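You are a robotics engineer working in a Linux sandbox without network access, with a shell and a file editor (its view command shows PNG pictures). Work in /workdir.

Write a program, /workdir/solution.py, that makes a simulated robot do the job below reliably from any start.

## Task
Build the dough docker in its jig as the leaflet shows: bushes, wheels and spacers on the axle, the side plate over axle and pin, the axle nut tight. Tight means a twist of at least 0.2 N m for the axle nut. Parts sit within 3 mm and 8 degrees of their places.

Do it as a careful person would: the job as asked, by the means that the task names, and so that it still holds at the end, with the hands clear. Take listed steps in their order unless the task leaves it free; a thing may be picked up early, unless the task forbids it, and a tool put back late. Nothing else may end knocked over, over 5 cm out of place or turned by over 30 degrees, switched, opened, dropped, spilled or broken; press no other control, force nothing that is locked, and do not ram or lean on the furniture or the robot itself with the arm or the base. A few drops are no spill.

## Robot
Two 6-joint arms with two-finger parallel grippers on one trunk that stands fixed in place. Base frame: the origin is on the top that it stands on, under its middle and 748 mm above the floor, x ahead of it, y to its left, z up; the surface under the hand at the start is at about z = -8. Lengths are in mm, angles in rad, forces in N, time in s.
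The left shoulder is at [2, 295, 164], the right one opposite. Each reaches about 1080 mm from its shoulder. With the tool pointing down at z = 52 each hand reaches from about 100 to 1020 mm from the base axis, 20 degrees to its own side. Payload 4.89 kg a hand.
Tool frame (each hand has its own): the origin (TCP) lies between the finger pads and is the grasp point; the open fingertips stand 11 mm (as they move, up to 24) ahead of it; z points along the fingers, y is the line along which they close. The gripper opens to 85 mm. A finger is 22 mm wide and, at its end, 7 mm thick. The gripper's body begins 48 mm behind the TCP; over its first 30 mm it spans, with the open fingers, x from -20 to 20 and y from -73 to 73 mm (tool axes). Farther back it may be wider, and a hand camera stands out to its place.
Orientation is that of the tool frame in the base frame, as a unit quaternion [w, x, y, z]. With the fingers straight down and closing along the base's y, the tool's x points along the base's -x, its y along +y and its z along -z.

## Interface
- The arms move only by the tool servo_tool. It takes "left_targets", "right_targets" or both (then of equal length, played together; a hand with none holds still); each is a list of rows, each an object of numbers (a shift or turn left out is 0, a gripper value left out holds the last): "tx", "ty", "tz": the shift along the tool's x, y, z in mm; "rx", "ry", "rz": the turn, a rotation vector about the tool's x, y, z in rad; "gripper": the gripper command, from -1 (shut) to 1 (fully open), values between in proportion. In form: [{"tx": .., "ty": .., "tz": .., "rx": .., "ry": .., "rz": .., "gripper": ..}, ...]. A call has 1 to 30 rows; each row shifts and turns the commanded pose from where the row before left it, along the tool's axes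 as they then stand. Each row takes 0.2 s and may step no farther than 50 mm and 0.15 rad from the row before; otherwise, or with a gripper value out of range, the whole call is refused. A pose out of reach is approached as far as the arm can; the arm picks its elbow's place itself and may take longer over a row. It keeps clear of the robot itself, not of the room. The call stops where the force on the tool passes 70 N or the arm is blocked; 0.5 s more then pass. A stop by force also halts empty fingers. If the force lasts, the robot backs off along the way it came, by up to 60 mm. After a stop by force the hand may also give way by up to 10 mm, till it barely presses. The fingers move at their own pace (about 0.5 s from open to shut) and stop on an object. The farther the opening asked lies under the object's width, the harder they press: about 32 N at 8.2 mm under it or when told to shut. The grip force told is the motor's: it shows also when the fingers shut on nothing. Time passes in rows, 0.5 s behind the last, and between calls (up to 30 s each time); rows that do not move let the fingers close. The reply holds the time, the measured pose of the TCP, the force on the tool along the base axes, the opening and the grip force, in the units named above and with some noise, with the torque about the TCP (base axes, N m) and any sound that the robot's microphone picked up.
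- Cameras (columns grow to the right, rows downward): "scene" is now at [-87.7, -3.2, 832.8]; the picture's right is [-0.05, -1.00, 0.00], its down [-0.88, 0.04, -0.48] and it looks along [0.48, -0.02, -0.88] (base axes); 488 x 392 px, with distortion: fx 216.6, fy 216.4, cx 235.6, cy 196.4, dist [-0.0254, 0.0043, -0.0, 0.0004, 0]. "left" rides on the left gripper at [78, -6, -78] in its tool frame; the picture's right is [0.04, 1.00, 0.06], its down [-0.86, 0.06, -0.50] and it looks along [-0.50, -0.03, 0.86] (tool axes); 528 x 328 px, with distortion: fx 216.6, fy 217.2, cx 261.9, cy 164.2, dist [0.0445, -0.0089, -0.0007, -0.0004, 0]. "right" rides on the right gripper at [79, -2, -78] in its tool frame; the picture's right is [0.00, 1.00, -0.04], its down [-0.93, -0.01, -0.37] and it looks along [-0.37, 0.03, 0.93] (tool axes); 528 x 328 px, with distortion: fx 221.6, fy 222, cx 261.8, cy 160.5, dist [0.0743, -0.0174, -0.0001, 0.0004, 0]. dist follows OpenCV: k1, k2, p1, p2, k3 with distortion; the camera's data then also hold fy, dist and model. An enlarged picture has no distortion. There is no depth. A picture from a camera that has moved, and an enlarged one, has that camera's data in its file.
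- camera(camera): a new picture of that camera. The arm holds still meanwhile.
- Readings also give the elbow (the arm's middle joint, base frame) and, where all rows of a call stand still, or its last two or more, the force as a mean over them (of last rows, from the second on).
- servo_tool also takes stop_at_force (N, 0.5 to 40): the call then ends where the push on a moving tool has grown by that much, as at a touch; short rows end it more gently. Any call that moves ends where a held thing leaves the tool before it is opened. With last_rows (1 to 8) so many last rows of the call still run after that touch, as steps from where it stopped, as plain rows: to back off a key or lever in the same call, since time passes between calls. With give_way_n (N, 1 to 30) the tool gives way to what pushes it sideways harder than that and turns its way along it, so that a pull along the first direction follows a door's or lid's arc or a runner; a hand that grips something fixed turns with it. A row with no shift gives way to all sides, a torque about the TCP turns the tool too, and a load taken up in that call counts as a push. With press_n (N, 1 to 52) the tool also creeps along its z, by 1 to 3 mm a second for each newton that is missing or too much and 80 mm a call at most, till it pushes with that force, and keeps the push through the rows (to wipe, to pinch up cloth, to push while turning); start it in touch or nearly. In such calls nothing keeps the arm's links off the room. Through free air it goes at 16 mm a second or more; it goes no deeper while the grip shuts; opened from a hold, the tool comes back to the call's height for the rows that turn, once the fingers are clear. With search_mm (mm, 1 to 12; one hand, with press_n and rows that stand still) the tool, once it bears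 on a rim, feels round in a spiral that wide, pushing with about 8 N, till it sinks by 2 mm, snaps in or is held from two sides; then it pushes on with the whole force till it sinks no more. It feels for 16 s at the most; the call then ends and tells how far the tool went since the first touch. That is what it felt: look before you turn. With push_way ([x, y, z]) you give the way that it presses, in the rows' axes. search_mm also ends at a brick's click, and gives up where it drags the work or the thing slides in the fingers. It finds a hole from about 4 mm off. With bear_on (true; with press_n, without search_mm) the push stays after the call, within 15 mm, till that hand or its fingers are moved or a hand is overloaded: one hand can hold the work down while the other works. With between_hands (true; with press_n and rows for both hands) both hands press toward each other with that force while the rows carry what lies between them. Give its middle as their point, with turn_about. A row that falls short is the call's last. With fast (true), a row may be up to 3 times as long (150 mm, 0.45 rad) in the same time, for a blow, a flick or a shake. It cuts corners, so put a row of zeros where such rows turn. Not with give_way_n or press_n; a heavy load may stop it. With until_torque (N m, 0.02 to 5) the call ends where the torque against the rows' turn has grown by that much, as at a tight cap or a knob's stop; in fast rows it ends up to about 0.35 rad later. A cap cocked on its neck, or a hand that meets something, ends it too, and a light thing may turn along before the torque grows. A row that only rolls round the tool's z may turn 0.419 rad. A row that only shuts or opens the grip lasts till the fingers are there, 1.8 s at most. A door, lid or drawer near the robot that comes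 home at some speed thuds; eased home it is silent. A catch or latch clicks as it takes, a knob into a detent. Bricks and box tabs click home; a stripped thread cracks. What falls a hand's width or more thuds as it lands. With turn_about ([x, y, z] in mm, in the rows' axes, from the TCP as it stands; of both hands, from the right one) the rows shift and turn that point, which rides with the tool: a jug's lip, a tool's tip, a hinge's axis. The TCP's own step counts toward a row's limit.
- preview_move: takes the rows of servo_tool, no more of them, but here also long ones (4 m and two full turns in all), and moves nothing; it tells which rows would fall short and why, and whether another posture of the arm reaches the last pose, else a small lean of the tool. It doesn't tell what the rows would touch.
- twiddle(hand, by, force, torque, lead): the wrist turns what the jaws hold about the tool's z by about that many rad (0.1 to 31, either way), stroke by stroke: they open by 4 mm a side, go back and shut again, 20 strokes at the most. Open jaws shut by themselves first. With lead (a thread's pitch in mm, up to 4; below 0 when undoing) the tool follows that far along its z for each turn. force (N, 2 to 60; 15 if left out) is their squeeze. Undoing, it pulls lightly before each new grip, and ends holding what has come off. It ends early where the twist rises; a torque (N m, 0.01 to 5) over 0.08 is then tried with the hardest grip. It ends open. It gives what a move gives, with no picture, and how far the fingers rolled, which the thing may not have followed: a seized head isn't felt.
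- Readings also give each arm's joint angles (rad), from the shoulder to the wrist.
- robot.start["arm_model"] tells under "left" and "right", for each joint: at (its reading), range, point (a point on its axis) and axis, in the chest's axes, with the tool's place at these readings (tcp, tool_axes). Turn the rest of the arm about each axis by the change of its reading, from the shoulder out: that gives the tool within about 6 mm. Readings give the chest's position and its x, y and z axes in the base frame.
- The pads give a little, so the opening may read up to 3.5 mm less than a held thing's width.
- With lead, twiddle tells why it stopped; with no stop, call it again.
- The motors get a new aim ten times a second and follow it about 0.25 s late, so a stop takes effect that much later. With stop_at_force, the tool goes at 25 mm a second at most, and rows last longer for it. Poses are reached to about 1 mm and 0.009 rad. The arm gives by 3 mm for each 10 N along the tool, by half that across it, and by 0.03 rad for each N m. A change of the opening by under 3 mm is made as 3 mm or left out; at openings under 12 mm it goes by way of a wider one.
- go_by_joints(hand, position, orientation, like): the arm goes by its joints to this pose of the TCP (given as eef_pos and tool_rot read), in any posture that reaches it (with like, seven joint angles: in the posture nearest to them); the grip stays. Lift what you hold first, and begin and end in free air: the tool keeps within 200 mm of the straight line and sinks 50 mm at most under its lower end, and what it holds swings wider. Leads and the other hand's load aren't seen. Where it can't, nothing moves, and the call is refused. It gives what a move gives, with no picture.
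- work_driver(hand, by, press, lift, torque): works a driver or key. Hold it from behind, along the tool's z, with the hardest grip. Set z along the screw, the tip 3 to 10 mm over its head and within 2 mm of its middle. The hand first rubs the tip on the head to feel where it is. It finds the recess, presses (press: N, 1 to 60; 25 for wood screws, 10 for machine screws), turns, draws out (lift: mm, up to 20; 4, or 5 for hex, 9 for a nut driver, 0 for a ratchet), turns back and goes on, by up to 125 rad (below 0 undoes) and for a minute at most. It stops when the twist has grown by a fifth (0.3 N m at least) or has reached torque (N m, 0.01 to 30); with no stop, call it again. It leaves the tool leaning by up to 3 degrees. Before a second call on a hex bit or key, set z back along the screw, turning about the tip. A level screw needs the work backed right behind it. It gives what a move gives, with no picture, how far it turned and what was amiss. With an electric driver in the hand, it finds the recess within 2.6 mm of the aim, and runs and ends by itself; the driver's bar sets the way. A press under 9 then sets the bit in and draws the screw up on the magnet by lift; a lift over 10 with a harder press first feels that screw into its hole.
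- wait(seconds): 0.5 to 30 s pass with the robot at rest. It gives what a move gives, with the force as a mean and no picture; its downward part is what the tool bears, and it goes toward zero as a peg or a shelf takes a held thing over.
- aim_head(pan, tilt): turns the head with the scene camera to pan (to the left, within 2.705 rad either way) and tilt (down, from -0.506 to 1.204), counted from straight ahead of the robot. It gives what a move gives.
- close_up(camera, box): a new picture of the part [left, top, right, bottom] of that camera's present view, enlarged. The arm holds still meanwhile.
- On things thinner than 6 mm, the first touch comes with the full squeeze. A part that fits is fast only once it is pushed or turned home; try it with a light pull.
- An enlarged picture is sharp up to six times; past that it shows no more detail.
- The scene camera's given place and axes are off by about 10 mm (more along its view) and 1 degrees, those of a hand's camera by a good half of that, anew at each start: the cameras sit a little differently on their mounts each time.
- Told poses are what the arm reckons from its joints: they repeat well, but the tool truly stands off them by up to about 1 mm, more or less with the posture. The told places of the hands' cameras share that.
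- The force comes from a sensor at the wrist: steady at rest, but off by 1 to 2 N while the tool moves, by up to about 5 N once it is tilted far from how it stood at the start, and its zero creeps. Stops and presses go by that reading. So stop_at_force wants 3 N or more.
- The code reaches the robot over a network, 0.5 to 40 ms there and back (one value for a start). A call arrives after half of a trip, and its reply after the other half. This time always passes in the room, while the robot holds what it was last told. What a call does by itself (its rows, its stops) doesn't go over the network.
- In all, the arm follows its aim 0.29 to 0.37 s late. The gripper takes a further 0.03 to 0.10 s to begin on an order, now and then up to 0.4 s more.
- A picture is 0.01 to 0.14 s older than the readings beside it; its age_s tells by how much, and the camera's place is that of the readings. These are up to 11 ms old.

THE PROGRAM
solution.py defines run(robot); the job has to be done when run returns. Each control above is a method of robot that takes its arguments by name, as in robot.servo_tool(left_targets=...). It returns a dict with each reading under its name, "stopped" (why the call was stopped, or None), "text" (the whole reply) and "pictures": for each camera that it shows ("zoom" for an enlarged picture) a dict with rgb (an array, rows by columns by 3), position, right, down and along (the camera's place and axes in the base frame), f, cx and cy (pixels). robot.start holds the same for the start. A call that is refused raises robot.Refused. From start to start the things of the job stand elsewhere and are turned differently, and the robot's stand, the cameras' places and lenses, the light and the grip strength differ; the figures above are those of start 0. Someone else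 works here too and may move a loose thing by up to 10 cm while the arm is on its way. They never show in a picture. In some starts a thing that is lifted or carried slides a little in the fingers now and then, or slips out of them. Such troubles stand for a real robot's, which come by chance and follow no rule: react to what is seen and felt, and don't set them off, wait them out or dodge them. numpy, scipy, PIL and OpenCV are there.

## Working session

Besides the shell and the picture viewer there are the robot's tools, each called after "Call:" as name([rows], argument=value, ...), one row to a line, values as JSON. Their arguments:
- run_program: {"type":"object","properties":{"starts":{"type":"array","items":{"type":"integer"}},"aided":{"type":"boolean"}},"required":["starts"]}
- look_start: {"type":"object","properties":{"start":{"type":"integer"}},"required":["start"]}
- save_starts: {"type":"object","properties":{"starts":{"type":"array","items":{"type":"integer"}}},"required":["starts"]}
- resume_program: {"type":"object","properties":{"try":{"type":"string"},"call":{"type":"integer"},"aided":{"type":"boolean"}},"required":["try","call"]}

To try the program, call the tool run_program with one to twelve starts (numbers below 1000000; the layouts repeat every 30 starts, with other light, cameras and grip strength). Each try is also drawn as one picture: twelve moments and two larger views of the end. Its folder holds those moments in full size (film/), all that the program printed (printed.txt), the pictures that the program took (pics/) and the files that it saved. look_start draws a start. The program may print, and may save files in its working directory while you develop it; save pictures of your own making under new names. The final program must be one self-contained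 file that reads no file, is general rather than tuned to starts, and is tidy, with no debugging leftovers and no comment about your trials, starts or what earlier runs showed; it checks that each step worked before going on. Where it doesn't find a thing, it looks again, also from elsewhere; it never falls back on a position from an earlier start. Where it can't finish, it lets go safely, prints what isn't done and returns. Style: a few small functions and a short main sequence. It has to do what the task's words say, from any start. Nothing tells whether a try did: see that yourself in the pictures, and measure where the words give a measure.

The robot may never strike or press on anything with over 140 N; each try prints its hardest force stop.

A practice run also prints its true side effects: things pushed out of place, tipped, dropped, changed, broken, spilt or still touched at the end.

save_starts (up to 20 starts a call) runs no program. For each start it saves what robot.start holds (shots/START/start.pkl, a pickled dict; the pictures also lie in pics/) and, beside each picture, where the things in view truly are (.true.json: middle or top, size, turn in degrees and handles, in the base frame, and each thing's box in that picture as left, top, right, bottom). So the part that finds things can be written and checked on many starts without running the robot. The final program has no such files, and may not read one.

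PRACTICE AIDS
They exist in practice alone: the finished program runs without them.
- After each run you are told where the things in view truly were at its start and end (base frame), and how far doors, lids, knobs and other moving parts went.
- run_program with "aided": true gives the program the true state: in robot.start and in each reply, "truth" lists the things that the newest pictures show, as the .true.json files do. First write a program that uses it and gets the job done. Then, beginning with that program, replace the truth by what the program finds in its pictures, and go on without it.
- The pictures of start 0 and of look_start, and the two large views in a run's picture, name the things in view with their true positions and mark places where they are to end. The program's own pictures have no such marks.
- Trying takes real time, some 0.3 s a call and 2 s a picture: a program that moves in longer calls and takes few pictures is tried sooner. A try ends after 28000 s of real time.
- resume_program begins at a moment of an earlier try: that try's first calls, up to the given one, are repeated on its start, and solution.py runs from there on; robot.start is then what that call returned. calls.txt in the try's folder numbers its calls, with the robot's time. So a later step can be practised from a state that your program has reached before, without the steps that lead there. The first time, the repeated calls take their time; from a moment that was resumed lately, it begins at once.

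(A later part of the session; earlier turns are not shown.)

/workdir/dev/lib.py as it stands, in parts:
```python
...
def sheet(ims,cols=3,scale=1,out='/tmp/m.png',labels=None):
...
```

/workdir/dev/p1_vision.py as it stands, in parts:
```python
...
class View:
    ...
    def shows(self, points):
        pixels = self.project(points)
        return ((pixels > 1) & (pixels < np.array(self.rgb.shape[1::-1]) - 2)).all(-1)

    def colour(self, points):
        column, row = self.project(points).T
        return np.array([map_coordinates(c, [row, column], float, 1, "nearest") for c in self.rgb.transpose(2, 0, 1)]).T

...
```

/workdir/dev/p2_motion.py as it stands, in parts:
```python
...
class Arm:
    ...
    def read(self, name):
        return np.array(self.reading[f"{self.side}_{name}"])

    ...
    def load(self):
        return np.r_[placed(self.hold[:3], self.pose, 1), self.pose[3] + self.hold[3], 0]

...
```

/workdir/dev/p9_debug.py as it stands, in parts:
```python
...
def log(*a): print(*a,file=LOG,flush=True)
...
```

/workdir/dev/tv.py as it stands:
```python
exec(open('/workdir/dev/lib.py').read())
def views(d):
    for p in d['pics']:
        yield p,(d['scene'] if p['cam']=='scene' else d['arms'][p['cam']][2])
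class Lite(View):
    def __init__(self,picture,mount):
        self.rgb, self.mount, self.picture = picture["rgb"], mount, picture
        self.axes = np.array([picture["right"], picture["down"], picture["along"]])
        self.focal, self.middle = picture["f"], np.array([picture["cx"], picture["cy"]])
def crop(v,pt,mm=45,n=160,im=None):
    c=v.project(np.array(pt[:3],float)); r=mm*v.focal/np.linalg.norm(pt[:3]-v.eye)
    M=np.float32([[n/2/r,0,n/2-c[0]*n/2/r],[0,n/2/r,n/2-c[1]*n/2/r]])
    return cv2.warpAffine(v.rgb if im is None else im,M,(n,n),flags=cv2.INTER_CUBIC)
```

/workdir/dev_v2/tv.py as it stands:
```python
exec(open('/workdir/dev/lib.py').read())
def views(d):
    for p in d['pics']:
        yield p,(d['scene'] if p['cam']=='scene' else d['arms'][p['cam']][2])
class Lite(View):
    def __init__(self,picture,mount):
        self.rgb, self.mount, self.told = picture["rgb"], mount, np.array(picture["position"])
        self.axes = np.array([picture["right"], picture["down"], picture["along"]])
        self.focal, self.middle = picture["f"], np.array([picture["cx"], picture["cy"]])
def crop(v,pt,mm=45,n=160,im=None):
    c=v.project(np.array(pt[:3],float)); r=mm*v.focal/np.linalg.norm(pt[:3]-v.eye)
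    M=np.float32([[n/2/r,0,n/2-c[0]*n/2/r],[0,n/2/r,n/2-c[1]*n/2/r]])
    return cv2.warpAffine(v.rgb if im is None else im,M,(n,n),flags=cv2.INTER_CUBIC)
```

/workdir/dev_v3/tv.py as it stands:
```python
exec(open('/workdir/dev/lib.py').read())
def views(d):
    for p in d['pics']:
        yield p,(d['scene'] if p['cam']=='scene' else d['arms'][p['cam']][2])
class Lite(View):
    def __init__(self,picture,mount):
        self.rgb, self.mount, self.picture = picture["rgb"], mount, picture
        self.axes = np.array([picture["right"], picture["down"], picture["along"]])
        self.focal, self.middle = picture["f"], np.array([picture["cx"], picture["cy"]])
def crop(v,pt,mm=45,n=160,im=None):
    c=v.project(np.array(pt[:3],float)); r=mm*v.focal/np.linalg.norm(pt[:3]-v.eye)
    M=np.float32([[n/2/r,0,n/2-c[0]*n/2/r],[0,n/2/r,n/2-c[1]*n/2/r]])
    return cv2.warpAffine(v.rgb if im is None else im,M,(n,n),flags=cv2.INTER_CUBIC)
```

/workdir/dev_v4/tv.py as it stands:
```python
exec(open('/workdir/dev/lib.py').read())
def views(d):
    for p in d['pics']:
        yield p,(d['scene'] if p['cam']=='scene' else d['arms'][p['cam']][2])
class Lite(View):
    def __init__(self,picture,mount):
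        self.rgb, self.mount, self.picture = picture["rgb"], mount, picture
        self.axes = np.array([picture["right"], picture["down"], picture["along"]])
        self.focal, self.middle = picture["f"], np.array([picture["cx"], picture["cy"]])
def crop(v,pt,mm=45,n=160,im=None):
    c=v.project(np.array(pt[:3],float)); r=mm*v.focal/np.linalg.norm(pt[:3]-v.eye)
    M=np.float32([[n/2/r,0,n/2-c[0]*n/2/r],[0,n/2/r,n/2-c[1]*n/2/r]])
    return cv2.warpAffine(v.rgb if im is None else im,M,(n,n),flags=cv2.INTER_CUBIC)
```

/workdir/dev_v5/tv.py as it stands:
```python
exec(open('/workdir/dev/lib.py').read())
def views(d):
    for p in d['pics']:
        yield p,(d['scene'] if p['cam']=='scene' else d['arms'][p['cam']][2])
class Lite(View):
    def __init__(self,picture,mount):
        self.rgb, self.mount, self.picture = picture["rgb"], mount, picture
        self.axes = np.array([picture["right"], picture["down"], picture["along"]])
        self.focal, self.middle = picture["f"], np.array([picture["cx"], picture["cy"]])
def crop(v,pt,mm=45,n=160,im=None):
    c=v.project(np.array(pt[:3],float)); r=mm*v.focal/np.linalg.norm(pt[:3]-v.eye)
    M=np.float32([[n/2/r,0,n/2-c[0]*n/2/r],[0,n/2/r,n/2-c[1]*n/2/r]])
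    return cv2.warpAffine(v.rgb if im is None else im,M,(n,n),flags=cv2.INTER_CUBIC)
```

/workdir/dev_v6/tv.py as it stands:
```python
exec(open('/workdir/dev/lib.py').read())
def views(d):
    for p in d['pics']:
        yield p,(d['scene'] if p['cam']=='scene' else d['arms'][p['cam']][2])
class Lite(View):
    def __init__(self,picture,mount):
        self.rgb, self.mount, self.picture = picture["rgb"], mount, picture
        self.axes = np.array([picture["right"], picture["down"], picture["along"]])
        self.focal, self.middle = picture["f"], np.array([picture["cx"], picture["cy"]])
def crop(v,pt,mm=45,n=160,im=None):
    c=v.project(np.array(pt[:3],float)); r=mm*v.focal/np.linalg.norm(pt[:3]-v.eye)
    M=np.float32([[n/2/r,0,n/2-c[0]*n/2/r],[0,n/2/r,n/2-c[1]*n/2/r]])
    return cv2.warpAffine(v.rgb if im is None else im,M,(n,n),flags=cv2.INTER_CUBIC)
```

```bash
cd /workdir/runs/039_start64017; awk '/^> build \(8\)/,/^> build \(9\)/' log.txt | grep -vE "^> (approach|locate|find_rider|free_spot)|^< find_rider" | cut -c1-230 | grep -E "^(<|!|>|SURV|  SIGHT)|limit|stop" | cut -c1-215 | head -110
```

```text
> build (8)
SURVEY spacer 3 ((plate,[89.7 -264.0 -9.5 0.33 0.00]),(bush,[210.7 -249.6 -9.5 0.00 0.00]),(nut,[153.7 20.7 -9.5 0.00 0.00])) wood 23 cpu 19
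SURVEY spacer 5 ((spacer,[202.2 -379.1 -9.5 0.00 0.00]),(plate,[89.7 -264.0 -9.5 0.33 0.00]),(wheel,[247.7 -430.4 -9.5 0.06 0.00]),(bush,[210.6 -249.6 -9.5 0.00 0.00]),(nut,[153.7 20.7 -9.5 0.00 0.00])) wood 0 cpu 3
  SIGHT 316 spacer [202.2 -379.1 -9.5 0.00 0.00] -> [-0.8 -0.1 0.0 0.00 0.00] ev 1.14 
  SIGHT 319 spacer [202.2 -379.1 -9.5 0.00 0.00] -> [-1.0 0.4 0.0 0.00 0.00] ev 1.17 
< locate [201.3 -379.2 -9.5 0.00 0.00] cpu 2.9
< approach (right,spacer,[201.3 -379.2 -9.5 0.00 0.00],[209.8 -376.5 17.9 0.31 0.60],21.9,35.9,False,0.6,0.0) cpu 3.4
> take ((right,spacer,[201.3 -379.2 -9.5 0.00 0.00],[209.8 -376.5 17.9 0.31 0.60],21.9,35.9,False,0.6,0.0))
   323 servo r t479 23 {'stop_at_force': 6} [212.0, -375.7, 23.3] F [0.7, 0.1, -0.3] gap 35.9 0.0  
   324 servo r t481 6 {'stop_at_force': 4} [209.4, -376.4, 17.6] F [0.8, -0.3, -1.1] gap 35.9 0.1  
< take None cpu 0.0
< free_spot ([320.0 -300.0 -9.5 1.19 0.00],[320.6 -291.2 16.7 1.50 0.60]) cpu 2.1
   330 servo r t494 21 {'stop_at_force': 5} [321.4, -290.2, 32.1] F [0.4, -0.7, 0.4] gap 21.6 33.3 stopped in row 21 (right hand): the force on the tool changed by as much as was asked 
  SIGHT 336 spacer [320.0 -300.0 -9.5 1.19 0.00] -> [14.3 -19.4 0.0 0.50 1.57] ev 1.06 
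  SIGHT 339 spacer [320.0 -300.0 -9.5 1.19 0.00] -> [14.6 -18.7 0.0 3.68 1.57] ev 1.03 
< locate [334.4 -319.5 -9.5 3.64 1.57] cpu 2.8
  SIGHT 343 spacer [334.4 -319.5 -9.5 3.64 1.57] -> [0.3 -0.4 0.0 0.45 1.57] ev 1.11 
  SIGHT 346 spacer [334.4 -319.5 -9.5 3.64 1.57] -> [0.4 0.7 0.0 0.45 1.57] ev 1.03 
< locate [334.7 -319.9 -9.5 0.45 1.57] cpu 2.6
  SIGHT 350 spacer [334.7 -319.9 -9.5 0.45 1.57] -> [-0.4 0.2 0.0 0.45 1.57] ev 1.10 
  SIGHT 353 spacer [334.7 -319.9 -9.5 0.45 1.57] -> [-0.1 1.3 0.0 0.45 1.57] ev 1.04 
< locate [334.3 -319.7 -9.5 0.45 1.57] cpu 2.6
< approach (right,spacer,[334.3 -319.7 -9.5 0.45 1.57],[334.3 -319.7 19.6 0.45 0.00],21.9,35.9,False,1.0,0.6) cpu 8.9
> take ((right,spacer,[334.3 -319.7 -9.5 0.45 1.57],[334.3 -319.7 19.6 0.45 0.00],21.9,35.9,False,1.0,0.6))
   357 servo r t524 19 {'stop_at_force': 6} [335.2, -319.4, 27.0] F [0.7, 0.9, 0.1] gap 36.3 0.4 stopped in row 19 (right hand): the force on the tool changed by as much as was asked 
   359 servo r t526 1  [335.8, -319.6, 35.4] F [0.6, 1.3, 6.2] gap 2.7 0.0 stopped in row 1 (right hand): the force on the tool passed its limit at 70 N (the readings are from after the stop); the commanded pose is 
   360 servo r t527 1  [334.7, -319.5, 32.1] F [0.4, 1.2, -0.4] gap 35.9 0.0  ['stops so far: 1, the hardest at 70 N']
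!  take Trouble('the fingers missed the spacer')
   361 servo r t529 3  [335.1, -319.5, 92.0] F [0.5, 1.4, -1.2] gap 35.9 0.0  ['stops so far: 1, the hardest at 70 N']
   363 servo r t531 9  [500.5, -399.7, 399.1] F [0.5, 1.3, -0.7] gap 35.9 0.1  ['stops so far: 1, the hardest at 70 N']
SURVEY spacer 5 ((spacer,[334.3 -315.8 -9.5 0.47 1.57]),(wheel,[247.7 -430.4 -9.5 0.06 0.00]),(plate,[89.7 -264.1 -9.5 0.33 0.00]),(bush,[210.7 -249.6 -9.5 0.00 0.00]),(nut,[153.7 20.7 -9.5 0.00 0.00])) wood 19 cpu 
   380 servo r t572 21  [332.7, -316.2, 93.2] F [0.5, 0.4, -0.3] gap 35.9 0.1  ['stops so far: 1, the hardest at 70 N']
   381 servo r t573 1  [332.8, -316.3, 93.3] F [0.9, 0.4, -0.2] gap 35.9 0.0  ['stops so far: 1, the hardest at 70 N']
  SIGHT 382 spacer [334.3 -315.8 -9.5 0.47 1.57] -> [-0.5 -1.4 0.0 3.59 1.57] ev 1.17 
   384 servo r t576 2  [289.9, -276.2, 103.4] F [0.5, 1.2, -0.3] gap 35.9 0.1  ['stops so far: 1, the hardest at 70 N']
  SIGHT 385 spacer [334.3 -315.8 -9.5 0.47 1.57] -> [-0.8 -0.9 0.0 3.59 1.57] ev 1.18 
< locate [333.8 -317.2 -9.5 3.59 1.57] cpu 3.7
   387 servo r t579 2  [333.8, -317.1, 91.4] F [0.3, 1.1, 0.2] gap 35.9 0.1  ['stops so far: 1, the hardest at 70 N']
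   388 servo r t580 1  [333.9, -317.5, 91.7] F [0.2, 1.1, 0.2] gap 35.9 0.1  ['stops so far: 1, the hardest at 70 N']
  SIGHT 389 spacer [333.8 -317.2 -9.5 3.59 1.57] -> [-0.1 0.2 0.0 3.59 1.57] ev 1.17 
   391 servo r t583 2  [292.0, -276.5, 100.9] F [1.1, 0.6, -0.3] gap 35.9 0.1  ['stops so far: 1, the hardest at 70 N']
  SIGHT 392 spacer [333.8 -317.2 -9.5 3.59 1.57] -> [-0.2 0.6 0.0 3.60 1.57] ev 1.18 
< locate [333.8 -317.0 -9.5 3.59 1.57] cpu 3.2
< approach (right,spacer,[333.8 -317.0 -9.5 3.59 1.57],[333.8 -317.0 19.6 -2.69 0.00],21.9,35.9,False,1.0,0.6) cpu 7.3
> take ((right,spacer,[333.8 -317.0 -9.5 3.59 1.57],[333.8 -317.0 19.6 -2.69 0.00],21.9,35.9,False,1.0,0.6))
   395 servo r t586 2  [334.5, -316.7, 82.6] F [0.5, 1.0, -0.7] gap 35.9 0.0  ['stops so far: 1, the hardest at 70 N']
   396 servo r t591 20 {'stop_at_force': 6} [334.9, -316.8, 27.1] F [0.5, 1.3, 0.5] gap 35.9 0.1 stopped in row 20 (right hand): the force on the tool changed by as much as was asked ['stops so far: 1, the hardest a
   397 servo r t592 1  [334.7, -316.7, 29.0] F [0.3, 0.8, -0.2] gap 35.9 0.0  ['stops so far: 1, the hardest at 70 N']
   398 servo r t594 1  [335.6, -317.4, 32.2] F [0.6, -0.7, 8.2] gap 13.7 17.4  ['stops so far: 1, the hardest at 70 N']
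   399 servo r t595 1  [335.3, -316.7, 34.6] F [-3.2, 1.5, 16.8] gap 4.4 19.4  ['stops so far: 1, the hardest at 70 N']
< take None cpu 0.0
   400 servo r t597 3  [334.0, -317.1, 74.8] F [0.9, 1.0, -0.3] gap 0.0 0.1 stopped in row 3 (right hand): the held thing left the tool; the commanded pose is now the measured one ['stops so far: 1, the hardest at 7
   401 servo r t598 1  [334.1, -317.0, 75.0] F [0.9, 0.6, -0.7] gap 34.0 0.0  ['stops so far: 1, the hardest at 70 N']
   403 servo r t603 21  [500.2, -399.2, 400.1] F [0.1, 1.0, -0.3] gap 34.0 0.1  ['stops so far: 1, the hardest at 70 N']
SURVEY spacer 5 ((spacer,[334.5 -315.9 -9.5 0.47 1.57]),(wheel,[247.7 -430.4 -9.5 0.06 0.00]),(plate,[89.7 -264.0 -9.5 0.33 0.00]),(bush,[210.7 -249.7 -9.5 0.00 0.00]),(nut,[153.6 20.7 -9.5 0.00 0.00])) wood 17 cpu 
   420 servo l t644 21  [331.8, -316.1, 91.9] F [0.9, 0.8, -0.3] gap 34.0 0.1  ['stops so far: 1, the hardest at 70 N']
   421 servo l t645 1  [335.5, -316.1, 91.9] F [0.9, 0.4, -0.5] gap 34.0 0.1  ['stops so far: 1, the hardest at 70 N']
   422 servo l t647 1  [335.6, -316.1, 91.9] F [0.8, 0.5, -0.4] gap 37.2 0.1  ['stops so far: 1, the hardest at 70 N']
  SIGHT 423 spacer [334.5 -315.9 -9.7 0.47 1.57] -> [-1.2 -2.4 0.0 3.57 1.57] ev 1.22 
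   425 servo l t650 2  [342.0, -373.8, 101.8] F [1.6, -0.2, -0.8] gap 37.2 0.0  ['stops so far: 1, the hardest at 70 N']
  SIGHT 426 spacer [334.5 -315.9 -9.7 0.47 1.57] -> [-1.0 -2.3 0.0 3.59 1.57] ev 1.15 
< locate [333.4 -318.3 -9.7 3.57 1.57] cpu 3.4
   428 servo l t661 30  [300.4, -241.7, 154.3] F [0.9, 0.3, -0.2] gap 37.2 0.1  ['stops so far: 1, the hardest at 70 N']
   429 servo l t662 3  [381.1, -296.5, 92.6] F [1.5, 0.1, -1.8] gap 37.2 0.0  ['stops so far: 1, the hardest at 70 N']
   430 servo l t663 1  [381.3, -296.7, 92.7] F [1.2, 0.5, -1.1] gap 29.2 0.1  ['stops so far: 1, the hardest at 70 N']
  SIGHT 431 spacer [333.4 -318.3 -9.7 3.57 1.57] -> [0.5 0.2 0.0 0.44 1.57] ev 1.17 
   433 servo l t666 2  [376.7, -238.1, 103.3] F [1.2, 0.9, -0.6] gap 29.2 0.1  ['stops so far: 1, the hardest at 70 N']
  SIGHT 434 spacer [333.4 -318.3 -9.7 3.57 1.57] -> [0.4 -0.1 0.0 0.44 1.57] ev 1.12 
< locate [333.9 -318.1 -9.7 0.44 1.57] cpu 3.5
   436 servo l t670 7  [309.6, -329.3, 92.8] F [0.8, 0.3, -0.4] gap 29.2 0.0  ['stops so far: 1, the hardest at 70 N']
   437 servo l t671 1  [309.7, -329.4, 92.9] F [0.4, 0.6, -0.5] gap 29.2 0.0  ['stops so far: 1, the hardest at 70 N']
  SIGHT 438 spacer [333.9 -318.1 -9.7 0.44 1.57] -> [0.3 -0.1 0.0 0.49 1.57] ev 1.23 
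   440 servo l t674 2  [351.3, -370.2, 103.3] F [0.3, 0.0, -0.2] gap 29.2 0.1  ['stops so far: 1, the hardest at 70 N']
  SIGHT 441 spacer [333.9 -318.1 -9.7 0.44 1.57] -> [-0.6 0.2 0.0 0.43 1.57] ev 1.22 
< locate [334.1 -318.2 -9.7 0.49 1.57] cpu 3.0
< approach (left,spacer,[334.1 -318.2 -9.7 0.49 1.57],[329.9 -320.2 21.7 0.49 -0.30],22.1,29.1,False,1.0,0.3) cpu 13.0
> take ((left,spacer,[334.1 -318.2 -9.7 0.49 1.57],[329.9 -320.2 21.7 0.49 -0.30],22.1,29.1,False,1.0,0.3))
   444 servo l t677 2  [313.6, -329.8, 83.7] F [-0.6, 0.0, 0.1] gap 29.2 0.2  ['stops so far: 1, the hardest at 70 N']
   445 servo l t682 20 {'stop_at_force': 6} [327.6, -321.4, 30.2] F [-0.5, 0.4, 1.0] gap 29.2 0.6 stopped in row 20 (left hand): the force on the tool changed by as much as was asked ['stops so far: 1, the hardest a
   446 servo l t683 1  [327.5, -321.3, 31.3] F [0.1, 0.0, -0.2] gap 29.2 0.1  ['stops so far: 1, the hardest at 70 N']
   447 servo l t684 1  [327.2, -321.5, 31.7] F [-0.3, -0.3, 0.6] gap 15.5 0.1 stopped in row 1 (left hand): the force on the tool passed its limit at 70 N (the readings are from after the stop); the commanded pose i
   448 servo l t685 1  [326.5, -322.2, 34.4] F [-0.9, -0.1, 6.0] gap 0.0 24.3  ['stops so far: 2, the hardest at 70 N']
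   449 servo l t687 1  [326.5, -322.1, 34.4] F [0.2, 0.7, 0.1] gap 34.0 0.2  ['stops so far: 2, the hardest at 70 N']
!  take Trouble('the spacer slipped out of the fingers')
   450 servo l t688 3  [313.8, -328.0, 82.4] F [0.3, 0.1, -0.1] gap 34.0 0.0  ['stops so far: 2, the hardest at 70 N']
   452 servo l t693 21  [500.6, 398.6, 401.2] F [0.1, -0.3, -0.4] gap 34.0 0.1  ['stops so far: 2, the hardest at 70 N']
SURVEY spacer 4 ((wheel,[247.7 -430.4 -9.5 0.06 0.00]),(plate,[89.7 -264.0 -9.5 0.33 0.00]),(bush,[210.7 -249.6 -9.5 0.00 0.00]),(nut,[153.7 20.7 -9.5 0.00 0.00])) wood 26 cpu 49
   475 servo r t745 12  [280.5, -211.1, 260.0] F [0.7, 0.8, -0.8] gap 34.0 0.0  ['stops so far: 2, the hardest at 70 N']
   477 servo l t748 12  [279.8, 211.6, 258.2] F [-1.4, 0.4, -1.6] gap 34.0 0.1  ['stops so far: 2, the hardest at 70 N']
SURVEY spacer 5 ((spacer,[339.0 -313.8 -9.5 3.72 1.57]),(plate,[89.7 -264.0 -9.5 0.33 0.00]),(wheel,[247.7 -430.4 -9.5 0.06 0.00]),(bush,[210.7 -249.3 -9.5 0.00 0.00]),(nut,[153.7 20.7 -9.5 0.00 0.00])) wood 0 cpu 3
   494 servo r t789 12  [501.0, -399.8, 398.9] F [1.2, 1.1, -0.1] gap 34.0 0.2  ['stops so far: 2, the hardest at 70 N']
   496 servo l t796 30  [355.3, -267.5, 104.2] F [1.1, 0.6, -0.3] gap 34.0 0.1  ['stops so far: 2, the hardest at 70 N']
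   497 servo l t797 2  [361.1, -299.1, 93.7] F [0.7, 1.4, -1.0] gap 34.0 0.0  ['stops so far: 2, the hardest at 70 N']
   498 servo l t798 1  [361.1, -299.2, 93.6] F [0.9, 1.2, -1.1] gap 28.8 0.2  ['stops so far: 2, the hardest at 70 N']
  SIGHT 499 spacer [339.0 -313.8 -9.7 3.72 1.57] -> [-1.4 -2.7 0.0 3.52 1.57] ev 1.26 
   501 servo l t801 2  [314.4, -265.0, 103.5] F [0.6, 0.0, -1.5] gap 28.8 0.1  ['stops so far: 2, the hardest at 70 N']
  SIGHT 502 spacer [339.0 -313.8 -9.7 3.72 1.57] -> [-1.4 -3.2 0.0 3.54 1.57] ev 1.28 
< locate [337.6 -316.5 -9.7 3.52 1.57] cpu 3.8
   504 servo l t808 20  [505.5, 399.9, 398.5] F [0.3, -0.3, 0.1] gap 28.8 0.1  ['stops so far: 2, the hardest at 70 N']
   505 servo l t809 1  [499.6, 400.4, 399.3] F [0.5, -0.2, -1.0] gap 28.8 0.1  ['stops so far: 2, the hardest at 70 N']
   507 servo r t814 22  [338.8, -315.4, 90.7] F [0.1, 0.4, -0.2] gap 34.0 0.0  ['stops so far: 2, the hardest at 70 N']
   508 servo r t815 1  [338.6, -315.6, 90.8] F [0.0, -0.1, -0.2] gap 36.8 0.0  ['stops so far: 2, the hardest at 70 N']
  SIGHT 509 spacer [337.6 -316.5 -9.5 3.52 1.57] -> [0.8 1.1 0.0 3.55 1.57] ev 1.24 
   511 servo r t818 2  [299.3, -272.2, 100.7] F [0.1, 0.5, -0.7] gap 36.8 0.1  ['stops so far: 2, the hardest at 70 N']
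  SIGHT 512 spacer [337.6 -316.5 -9.5 3.52 1.57] -> [0.2 1.5 0.0 3.55 1.57] ev 1.19 
< locate [338.3 -315.4 -9.5 3.55 1.57] cpu 3.2
< approach (right,spacer,[338.3 -315.4 -9.5 3.55 1.57],[338.3 -315.4 19.6 -2.74 0.00],21.9,35.9,False,1.0,0.6) cpu 7.4
> take ((right,spacer,[338.3 -315.4 -9.5 3.55 1.57],[338.3 -315.4 19.6 -2.74 0.00],21.9,35.9,False,1.0,0.6))
   515 servo r t821 2  [338.6, -315.4, 81.4] F [0.8, 0.8, -0.7] gap 36.8 0.1  ['stops so far: 2, the hardest at 70 N']
   516 servo r t826 19 {'stop_at_force': 6} [338.8, -315.3, 27.0] F [1.1, 0.1, 0.4] gap 36.8 0.4 stopped in row 19 (right hand): the force on the tool changed by as much as was asked ['stops so far: 2, the hardest a
```

```bash
cd /workdir/runs/039_start62906; grep -E "cpu [0-9]{2,}" log.txt | cut -c1-60,200-260 | head -30; grep -E "cpu [0-9]{2,}" log.txt | grep -o "cpu.*" | tr '\n' ' '; echo; grep FIX log.txt; cd ../039_start47352;  awk '/^> build \(6\)/,/^> build \(7\)/' log.txt | grep -E "^(< approach|!|SURV|< free)|stopped" | cut -c1-190 | head -40
```

```text
< measure_jig None cpu 18.0
< measure_jig None cpu 15.2
SURVEY bush 13 ((bush,[201.9 -263.8 -5.8 0.00 0.00]),(bush,[]),(spacer,[386.0 -238.2 -5.8 0.00 0.00]),(spacer,[257.1 -206
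< build None cpu 13.8
< build None cpu 14.7
cpu 18.0 cpu 15.2 cpu 12 cpu 13.8 cpu 14.7 
FIX [352.0 52.0 -5.8 0.03 0.00] {'back wall': ('[352.0 52.0 -5.8 0.03 0.00]', 1), 'end wall': ('[352.0 52.0 -5.0 -1.54 0.00]', 1), 'leaflet': ('[661.9 57.4 -5.8 0.07 0.00]', np.float64(1.04)), 'jig': ('[289.5 54.6 -5.8 0.03 0.00]', np.float64(0.923))} [('[290.1 55.3 -6.4 0.02 0.00]', np.float64(0.9249968829832459), '[-3.5 -2.0 -6.2 -0.10 0.61 -1.21]'), ('[289.4 54.5 -5.8 0.03 0.00]', np.float64(0.9226544071541234), '[1.3 -0.7 5.6 -0.06 0.27 0.32]')]
< approach (right,spacer,[402.3 16.6 -2.6 0.00 0.00],[402.3 16.6 22.8 0.00 0.00],22.1,36.1,True,0.0,0.0) cpu 3.8
   314 servo r t477 19 {'stop_at_force': 6} [402.1, 17.0, 32.0] F [1.4, -0.1, 1.0] gap 36.7 0.1 stopped in row 19 (right hand): the force on the tool changed by as much as was asked 
!  take Trouble('the fingers missed the spacer')
SURVEY spacer 5 ((spacer,[405.3 16.3 -5.9 0.00 0.00]),(bush,[106.1 204.9 -5.9 0.00 0.00]),(wheel,[61.8 260.1 -5.9 0.26 0.00]),(nut,[135.7 -182.2 -5.9 0.00 0.00]),(plate,[413.9 -101.3 -5.9 1.
< approach (right,spacer,[401.8 16.3 -1.7 0.00 0.00],[401.8 16.3 23.7 2.83 0.00],22.1,36.1,True,0.0,0.0) cpu 4.3
   346 servo r t537 19 {'stop_at_force': 6} [402.3, 17.2, 32.0] F [0.6, -0.6, 1.4] gap 35.9 0.0 stopped in row 19 (right hand): the force on the tool changed by as much as was asked 
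!  take Trouble('the fingers missed the spacer')
SURVEY spacer 5 ((spacer,[405.4 16.8 -5.9 0.00 0.00]),(bush,[106.1 204.9 -5.9 0.00 0.00]),(wheel,[61.8 260.1 -5.9 0.26 0.00]),(nut,[135.7 -182.2 -5.9 0.00 0.00]),(plate,[413.9 -101.4 -5.9 1.
< approach (left,spacer,[401.7 16.1 -2.0 0.00 0.00],[401.7 16.1 23.4 -2.20 0.00],21.9,35.9,True,0.0,0.0) cpu 4.7
   378 servo l t601 19 {'stop_at_force': 6} [402.3, 16.1, 31.3] F [-0.3, 0.0, 0.1] gap 35.9 0.1 stopped in row 19 (left hand): the force on the tool changed by as much as was asked 
!  take Trouble('the fingers missed the spacer')
SURVEY spacer 4 ((bush,[106.0 204.9 -5.9 0.00 0.00]),(wheel,[61.8 260.1 -5.9 0.26 0.00]),(nut,[135.7 -182.1 -5.9 0.00 0.00]),(plate,[412.5 -101.3 -5.9 1.27 0.00])) wood 601 cpu 54
SURVEY spacer 6 ((spacer,[90.2 18.1 -5.9 0.00 0.00]),(wheel,[237.7 369.5 -5.9 0.22 0.00]),(wheel,[63.0 258.0 -5.9 0.26 0.00]),(bush,[106.8 203.0 -5.9 0.00 0.00]),(nut,[135.3 -180.1 -5.9 0.00
< approach (left,spacer,[90.1 17.8 -5.6 0.00 0.00],[98.0 20.4 21.9 -2.83 -0.55],21.9,35.9,False,-0.6,0.0) cpu 4.4
< free_spot ([200.0 0.0 -5.6 0.00 0.00],[207.8 2.6 20.7 -2.83 -0.55]) cpu 2.4
   459 servo l t780 15 {'stop_at_force': 4} [207.7, 2.1, 22.1] F [-0.3, -0.6, -0.4] gap 21.6 24.9 stopped in row 11 (left hand): the force on the tool changed by as much as was asked 
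< approach (left,spacer,[198.9 -0.5 -5.6 0.00 0.00],[198.9 -0.5 19.8 0.00 0.00],21.9,35.9,True,0.0,0.0) cpu 3.6
```

```bash
cd /workdir/runs/039_start47352; awk '/^> build \(6\)/,/^> build \(7\)/' log.txt | grep -A5 "^> take" | head -8 | cut -c1-170; echo ...; awk '/^> build \(8\)/,/^> build \(9\)/' log.txt | grep -E "^(< approach|!|< free)|stopped" | cut -c1-190 | head -20;  awk '/^> build \(8\)/,/^> build \(9\)/' log.txt | grep -A6 "^> take" | head -8 | cut -c1-170; cd ../039_start62906; grep -E "twidd" log.txt | cut -c1-260; ls ../039_start64017/pics | grep png | wc -l; cd /workdir; cat > dev/pp.py <<'E'
import sys,glob,json
exec(open('/workdir/dev/tv.py').read())
def runpics(run):
    d=pickle.load(open(f'/workdir/runs/{run}/dbg.pkl','rb'))
    F=sorted(glob.glob(f'/workdir/runs/{run}/pics/*_zoom.png'),key=lambda f:int(f.split('/')[-1].split('_')[0]))
    for p,f in zip(d['pics'],F): p['file']=f
    d['n']=(len(F),len(d['pics']))
    return d
def rgb(p):
    if 'rgb' not in p: p['rgb']=np.array(Image.open(p['file']).convert('RGB'))
    return p['rgb']
E
python3 - <<'E'
exec(open('/workdir/dev/pp.py').read())
d=runpics('039_start64017'); print(d['n'])
A=[p for p in d['pics'] if p['call'] in (336,339,350)]
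e=runpics('039_start47352'); print(e['n'])
B=[p for p in e['pics'] if 300<p['call']<314 and p['cam']!='scene'][:3]
sheet([rgb(p) for p in A+B],3,0.8,labels=[p['call'] for p in A+B])
E
```

```text
> take ((right,spacer,[402.3 16.6 -2.6 0.00 0.00],[402.3 16.6 22.8 0.00 0.00],22.1,36.1,True,0.0,0.0))
   313 servo r t473 2  [401.8, 16.8, 84.3] F [-0.3, -0.3, -0.2] gap 36.7 0.1  
   314 servo r t477 19 {'stop_at_force': 6} [402.1, 17.0, 32.0] F [1.4, -0.1, 1.0] gap 36.7 0.1 stopped in row 19 (right hand): the force on the tool changed by as much a
   315 servo r t478 1  [402.0, 17.1, 34.0] F [0.3, -0.1, 0.6] gap 36.7 0.0  
   316 servo r t479 1  [402.0, 17.2, 34.0] F [0.5, -0.3, 0.7] gap 15.9 0.1  
   317 servo r t480 1  [402.0, 17.1, 34.0] F [0.3, -0.3, 0.6] gap 35.9 0.0  
--
> take ((right,spacer,[401.8 16.3 -1.7 0.00 0.00],[401.8 16.3 23.7 2.83 0.00],22.1,36.1,True,0.0,0.0))
...
< approach (right,plate,[412.6 -101.0 -5.9 1.27 0.00],[412.6 -101.0 19.4 1.27 0.00],24.4,38.4,True,0.0,0.0) cpu 7.5
< approach (left,wheel,[62.3 259.3 -5.6 0.25 0.00],[58.0 254.1 19.4 0.88 -0.55],49.0,63.0,False,-0.6,0.0) cpu 6.1
< approach (right,nut,[135.3 -180.4 -5.9 0.00 0.00],[140.0 -180.4 23.7 0.00 0.30],23.9,37.9,False,0.3,0.0) cpu 4.5
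< approach (left,bush,[106.2 204.8 -5.6 0.00 0.00],[107.7 200.3 21.9 -1.26 0.30],16.8,30.8,False,0.3,0.0) cpu 3.5
< approach_cover None cpu 21.7
< approach (right,spacer,[401.8 16.9 -1.4 0.00 0.00],[401.8 16.9 24.0 1.26 0.00],22.1,36.1,True,0.0,0.0) cpu 4.5
> take ((right,spacer,[401.8 16.9 -1.4 0.00 0.00],[401.8 16.9 24.0 1.26 0.00],22.1,36.1,True,0.0,0.0))
   821 servo r t1505 2  [401.5, 16.7, 86.2] F [1.0, -0.8, -1.0] gap 35.9 0.0  
   822 servo r t1510 20 {'stop_at_force': 6} [401.9, 17.1, 27.6] F [-0.4, -1.0, -0.1] gap 35.9 0.0  
   823 servo r t1511 4 {'stop_at_force': 4} [401.8, 17.0, 24.8] F [0.0, -0.7, 0.5] gap 35.9 0.0  
   824 servo r t1512 1  [401.8, 17.0, 24.8] F [0.0, -0.6, 0.6] gap 21.3 20.0  
   825 servo r t1513 1  [401.8, 17.0, 24.8] F [-0.1, -0.7, 0.1] gap 21.3 24.4  
< take None cpu 0.0
   463 twidd r t711 0 {'hand': 'right', 'by': 20, 'lead': 1.0, 'torque': 0.35} [288.9, 54.3, 170.2] F [-0.2, -0.5, 0.6] gap 35.3 0.0  ['fingers rolled: 17.453', 'strokes: 7']
   464 twidd r t781 0 {'hand': 'right', 'by': 20, 'lead': 1.0, 'torque': 0.35} [289.7, 54.7, 168.4] F [-0.1, -1.7, 0.4] gap 35.3 0.0  ['fingers rolled: 18.85', 'strokes: 7']
   465 twidd r t826 0 {'hand': 'right', 'by': 20, 'lead': 1.0, 'torque': 0.35} [288.5, 54.1, 167.1] F [-0.7, -0.3, 0.3] gap 35.7 0.0 it turns too hard, or the strokes slip, at about 0.33 N m ['fingers rolled: 6.405', 'strokes: 5']
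   466 twidd r t895 0 {'hand': 'right', 'by': 20, 'lead': 1.0, 'torque': 0.35} [290.8, 56.2, 165.6] F [-0.3, -0.7, 0.2] gap 35.9 0.1  ['fingers rolled: 18.5', 'strokes: 7']
   467 twidd r t948 0 {'hand': 'right', 'by': 20, 'lead': 1.0, 'torque': 0.35} [289.9, 56.8, 164.8] F [-0.4, -0.9, -0.4] gap 35.9 0.0 it turns too hard, or the strokes slip, at about 0.30 N m ['fingers rolled: 8.098', 'strokes: 5']
   468 twidd r t1025 0 {'hand': 'right', 'by': 20, 'lead': 1.0, 'torque': 0.35} [287.0, 55.8, 163.0] F [-1.0, -0.2, 0.4] gap 36.3 0.0  ['fingers rolled: 10.821', 'strokes: 8']
   482 twidd r t1108 0 {'hand': 'right', 'by': 20, 'lead': 1.0, 'torque': 0.35} [289.1, 55.9, 165.3] F [-0.6, -1.3, 0.9] gap 35.3 0.1  ['fingers rolled: 17.453', 'strokes: 7']
   483 twidd r t1170 0 {'hand': 'right', 'by': 20, 'lead': 1.0, 'torque': 0.35} [290.3, 55.6, 162.9] F [-0.1, -0.8, 0.3] gap 36.8 0.0 it turns too hard, or the strokes slip, at about 0.34 N m ['fingers rolled: 9.896', 'strokes: 6']
   484 twidd r t1238 0 {'hand': 'right', 'by': 20, 'lead': 1.0, 'torque': 0.35} [289.3, 56.8, 163.0] F [-0.5, -0.6, 0.3] gap 35.9 0.0  ['fingers rolled: 15.01', 'strokes: 7']
   485 twidd r t1302 0 {'hand': 'right', 'by': 20, 'lead': 1.0, 'torque': 0.35} [290.9, 56.2, 163.5] F [-0.3, -1.1, 0.8] gap 34.9 0.1  ['fingers rolled: 15.882', 'strokes: 6']
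   486 twidd r t1339 0 {'hand': 'right', 'by': 20, 'lead': 1.0, 'torque': 0.35} [289.1, 55.9, 162.9] F [0.3, -0.4, 0.8] gap 35.9 0.1 it turns too hard, or the strokes slip, at about 0.32 N m ['fingers rolled: 3.159', 'strokes: 4']
   487 twidd r t1367 0 {'hand': 'right', 'by': 20, 'lead': 1.0, 'torque': 0.35} [289.7, 55.6, 162.8] F [-0.1, -1.1, 0.7] gap 35.9 0.0 it turns too hard, or the strokes slip, at about 0.29 N m ['fingers rolled: 2.478', 'strokes: 4']
   501 twidd r t1410 0 {'hand': 'right', 'by': 20, 'lead': 1.0, 'torque': 0.35} [289.1, 55.7, 166.2] F [-0.5, -0.3, 0.5] gap 35.9 0.1 it turns too hard, or the strokes slip, at about 0.30 N m ['fingers rolled: 1.763', 'strokes: 4']
   502 twidd r t1464 0 {'hand': 'right', 'by': 20, 'lead': 1.0, 'torque': 0.35} [288.8, 55.4, 164.8] F [-1.2, -0.2, 0.8] gap 35.9 0.1 it turns too hard, or the strokes slip, at about 0.31 N m ['fingers rolled: 8.744', 'strokes: 6']
   503 twidd r t1496 0 {'hand': 'right', 'by': 20, 'lead': 1.0, 'torque': 0.35} [288.7, 55.6, 162.8] F [-0.4, -0.6, 0.9] gap 36.8 0.0 it turns too hard, or the strokes slip, at about 0.34 N m ['fingers rolled: 4.887', 'strokes: 4']
   504 twidd r t1542 0 {'hand': 'right', 'by': 20, 'lead': 1.0, 'torque': 0.35} [288.7, 55.4, 162.9] F [-0.1, -0.2, 1.4] gap 35.9 0.1 it turns too hard, or the strokes slip, at about 0.30 N m ['fingers rolled: 6.423', 'strokes: 5']
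   505 twidd r t1580 0 {'hand': 'right', 'by': 20, 'lead': 1.0, 'torque': 0.35} [290.7, 55.9, 163.0] F [0.3, -1.0, 0.8] gap 35.7 0.0 the twist at the wrist rose to the torque asked for ['fingers rolled: 3.159', 'strokes: 5']
274
(271, 271)
(578, 578)
```

View /tmp/m.png

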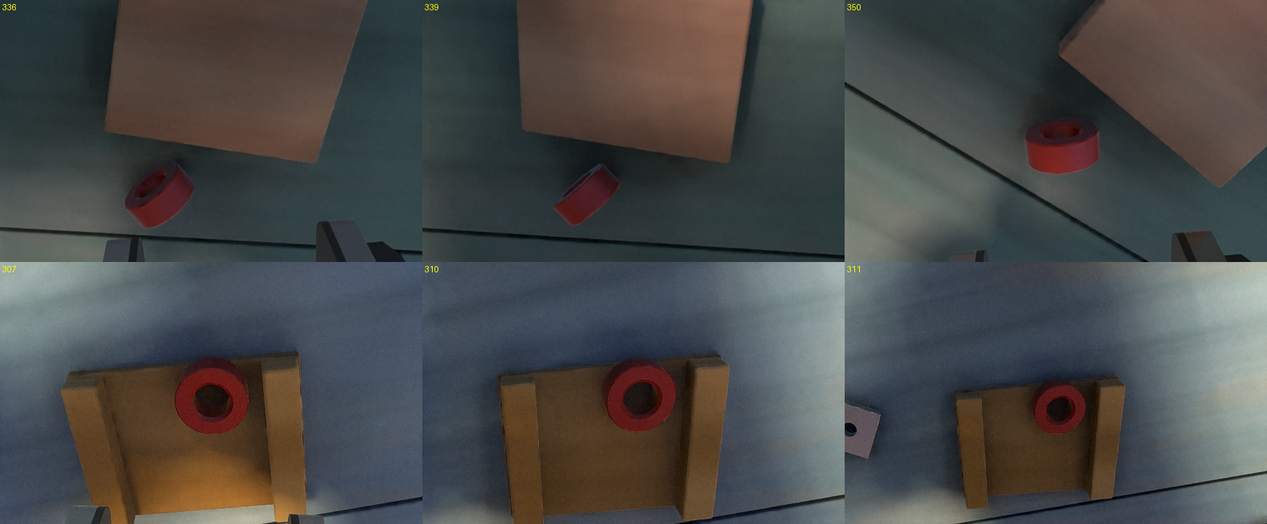

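```bash
cd /workdir/runs; cat 0*/log.txt | grep twidd | sed -E 's/.*gap [0-9.]+ [0-9.]+ //; s/\[.fingers.*//' | sort | uniq -c; echo; for d in 03[3-9]_*; do [ -f $d/log.txt ] && echo -n "$(grep -B1 '^< take ' $d/log.txt | grep -oE 'gap [0-9.]+ [0-9.]+' | awk '{print $3}' | sort -n | awk '{a[NR]=$1}END{print a[int(NR/2)+1]}')/$(grep -A8 '^> lower' $d/log.txt | grep -oE 'gap [0-9.]+ [0-9.]+' | awk '{print $3}' | sort -n | tail -1):${d#*start} "; done | tr ' ' '\n' | sort -t/ -k2 -n | tr '\n' ' '
```

```text
    228  
      1  ['stops so far: 1, the hardest at 108 N', 'fingers rolled: 15.708', 'strokes: 6']
      1  ['stops so far: 1, the hardest at 108 N', 'fingers rolled: 18.675', 'strokes: 7']
      1  ['stops so far: 1, the hardest at 70 N', 'fingers rolled: 15.708', 'strokes: 6']
      1  ['stops so far: 1, the hardest at 70 N', 'fingers rolled: 19.199', 'strokes: 7']
      1  ['stops so far: 3, the hardest at 70 N', 'fingers rolled: 15.708', 'strokes: 6']
      1  ['stops so far: 3, the hardest at 70 N', 'fingers rolled: 19.199', 'strokes: 7']
      1 it turns too hard, or the strokes slip, at about 0.29 N m 
      5 it turns too hard, or the strokes slip, at about 0.30 N m 
      1 it turns too hard, or the strokes slip, at about 0.31 N m 
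      2 it turns too hard, or the strokes slip, at about 0.32 N m 
      4 it turns too hard, or the strokes slip, at about 0.33 N m 
      7 it turns too hard, or the strokes slip, at about 0.34 N m 
    103 the twist at the wrist rose to the torque asked for 
      1 the twist at the wrist rose to the torque asked for ['stops so far: 1, the hardest at 108 N', 'fingers rolled: 10.21', 'strokes: 6']
      1 the twist at the wrist rose to the torque asked for ['stops so far: 1, the hardest at 70 N', 'fingers rolled: 8.517', 'strokes: 5']
      1 the twist at the wrist rose to the torque asked for ['stops so far: 3, the hardest at 70 N', 'fingers rolled: 9.163', 'strokes: 5']

20.3/21.1:30777 20.4/21.1:62906 21.2/22.0:36242 21.4/22.5:18075 22.4/23.2:7564 22.6/23.2:27444 22.5/23.4:28555 23.4/24.1:61795 23.5/24.1:15012 23.6/24.1:9786 23.7/24.2:15012 24.7/24.9:35131 24.4/25.2:40686 24.6/25.2:47352 24.7/25.3:11918 25.3/25.8:21138 27.4/28.2:8675 28.4/28.9:12939 28.2/29.0:32999 30.1/30.4:51796 31.0/31.6:38464 31.3/31.8:25222 31.2/31.9:17054 31.2/32.1:23180 31.3/32.1:34020 31.0/32.4:23180 31.9/32.8:6453 32.4/33.1:31888 32.4/33.4:44019 33.0/33.8:64017 34.2/34.7:60684 34.6/34.8:3120 33.8/35.2:19096 35.5/35.7:39575 34.8/35.9:4231 34.8/36.1:20117 35.1/36.1:16033 34.7/36.2:59573 34.9/36.4:4231 36.1/36.6:10897 36.0/37.2:24201 38.0/38.5:13960 39.2/40.2:46241 39.2/40.2:5342 40.2/40.9:14981 40.9/41.7:41797 41.3/42.0:42908 40.4/42.1:45130 41.5/42.3:26333 41.7/42.6:29666 41.6/43.0:22159 42.1/43.2:37353 42.7/44.1:56240 
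```

```bash
cd /workdir; cat > dev/wd.py <<'E'
exec(open('/workdir/dev/pp.py').read())
rows=[]
for f in sorted(glob.glob('/workdir/shots/*/start.pkl')):
    n=f.split('/')[-2]; st=pickle.load(open(f,'rb'))
    T=json.load(open(f'/workdir/shots/{n}/pics/000_scene.true.json')); T=T if isinstance(T,list) else T.get('things',T)
    v=Lite(st['pictures']['scene'],np.zeros(6))
    for t in T:
        if t['name']=='wooden rest':
            l,tp,r,b=t['box']; cx,cy=(l+r)/2,(tp+b)/2
            c=np.median(v.rgb[int(cy)-2:int(cy)+3,int(cx)-2:int(cx)+3].reshape(-1,3),0)+5
            ctr=np.array(t.get('centre',t.get('middle')),float)
            g=ctr+[(dx,dy,0) for dx in range(-140,140,6) for dy in range(-140,140,6)]
            tb=np.median(np.log(v.colour(g)+5)@[[1,1],[-1,0],[0,-1]],0)
            w=np.log(c)@[[1,1],[-1,0],[0,-1]]
            rows.append((int(n),*w,*tb,*(w-tb)))
rows=np.array(rows); print('start, rest r/g r/b, table r/g r/b, diff');print(rows[np.argsort(rows[:,2])][:10]); print(np.percentile(rows[:,1:],[0,5,50,95,100],axis=0))
d=runpics('039_start64017')
P=[p for p in d['pics'] if p['cam']=='scene' and 60<p['call']<380]; ims=[];L=[]
for p in P:
    rgb(p); v=Lite(p,d['scene'])
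    if v.shows(np.array([[340,-270,5.],[340,-240,5.],[310,-270,5.]])).all(): ims.append(crop(v,np.array([340,-270,5.]),110,200)); L.append((p['call'],np.log(v.colour(np.array([[325,-275,5.]]))[0]+5)@[[1,1],[-1,0],[0,-1]]))
sheet(ims,6,1,labels=[l[0] for l in L]); print(L)
E
python3 dev/wd.py
```

```text
Traceback (most recent call last):
  File "/workdir/dev/wd.py", line 5, in <module>
    T=json.load(open(f'/workdir/shots/{n}/pics/000_scene.true.json')); T=T if isinstance(T,list) else T.get('things',T)
                ~~~~^^^^^^^^^^^^^^^^^^^^^^^^^^^^^^^^^^^^^^^^^^^^^^^^
FileNotFoundError: [Errno 2] No such file or directory: '/workdir/shots/15/pics/000_scene.true.json'
```

View /tmp/m.png

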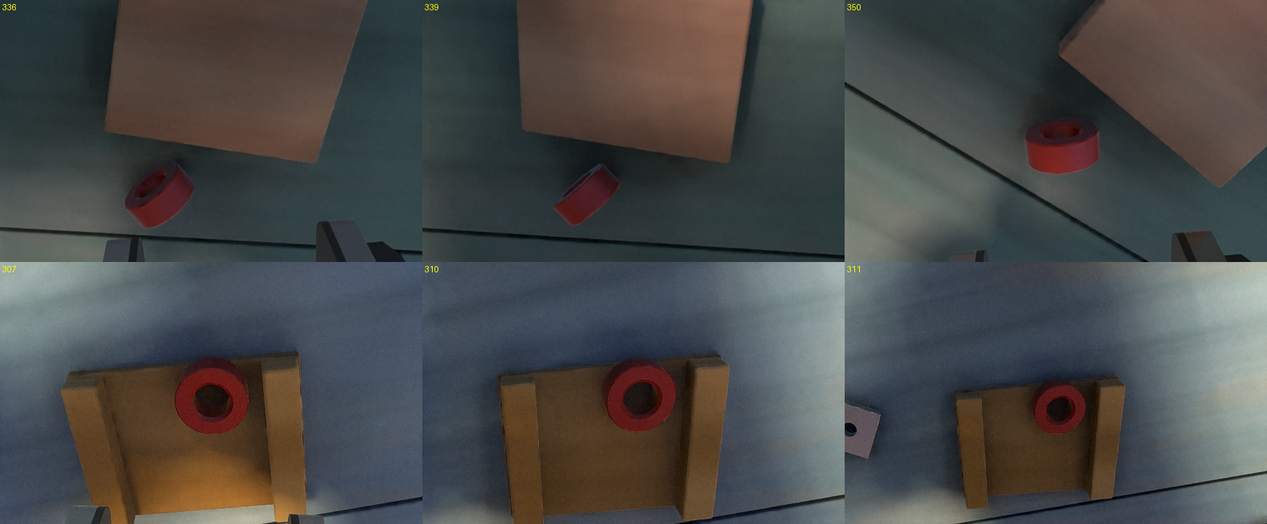

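```bash
cd /workdir; sed -i "s|^    T=json.load|    if not os.path.exists(f'/workdir/shots/{n}/pics/000_scene.true.json'): continue\n    T=json.load|" dev/wd.py; python3 dev/wd.py; cd runs; grep -c "turns too hard" 0*/log.txt | grep -v ":0"
```

```text
start, rest r/g r/b, table r/g r/b, diff
[[  20.      0.14    0.34   -0.25   -0.44    0.39    0.78]
 [2013.      0.26    0.53   -0.26   -0.16    0.52    0.69]
 [2022.      0.27    0.55   -0.17   -0.04    0.44    0.59]
 [  18.      0.27    0.56   -0.06   -0.07    0.34    0.62]
 [2017.      0.2     0.56   -0.04   -0.03    0.24    0.59]
 [   5.      0.14    0.56   -0.23   -0.25    0.37    0.81]
 [2059.      0.2     0.58   -0.22   -0.14    0.42    0.72]
 [  23.      0.19    0.58   -0.16   -0.22    0.36    0.8 ]
 [  79.      0.28    0.59   -0.13   -0.12    0.41    0.71]
 [   7.      0.21    0.59   -0.15    0.02    0.36    0.57]]
[[ 0.14  0.34 -0.29 -0.44  0.24  0.57]
 [ 0.17  0.55 -0.26 -0.29  0.33  0.59]
 [ 0.27  0.74 -0.15 -0.06  0.43  0.81]
 [ 0.39  1.03 -0.05  0.08  0.55  1.06]
 [ 0.45  1.21 -0.02  0.17  0.58  1.28]]
[(63, array([0.27, 0.45])), (64, array([0.19, 0.32])), (71, array([0.27, 0.43])), (72, array([0.26, 0.44])), (76, array([0.26, 0.45])), (77, array([0.26, 0.43])), (276, array([0.25, 0.46])), (277, array([0.26, 0.44])), (281, array([0.25, 0.45])), (282, array([0.26, 0.44])), (302, array([0.22, 0.34])), (303, array([0.22, 0.34])), (307, array([0.2 , 0.33])), (308, array([0.23, 0.35])), (370, array([0.27, 0.45])), (371, array([0.26, 0.47])), (375, array([0.27, 0.47])), (376, array([0.26, 0.45]))]
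021_start41/log.txt:1
022_start38/log.txt:1
024_start12/log.txt:1
027_start17/log.txt:2
028_start29/log.txt:3
032_start22/log.txt:2
035_start30777/log.txt:1
039_start62906/log.txt:9
```

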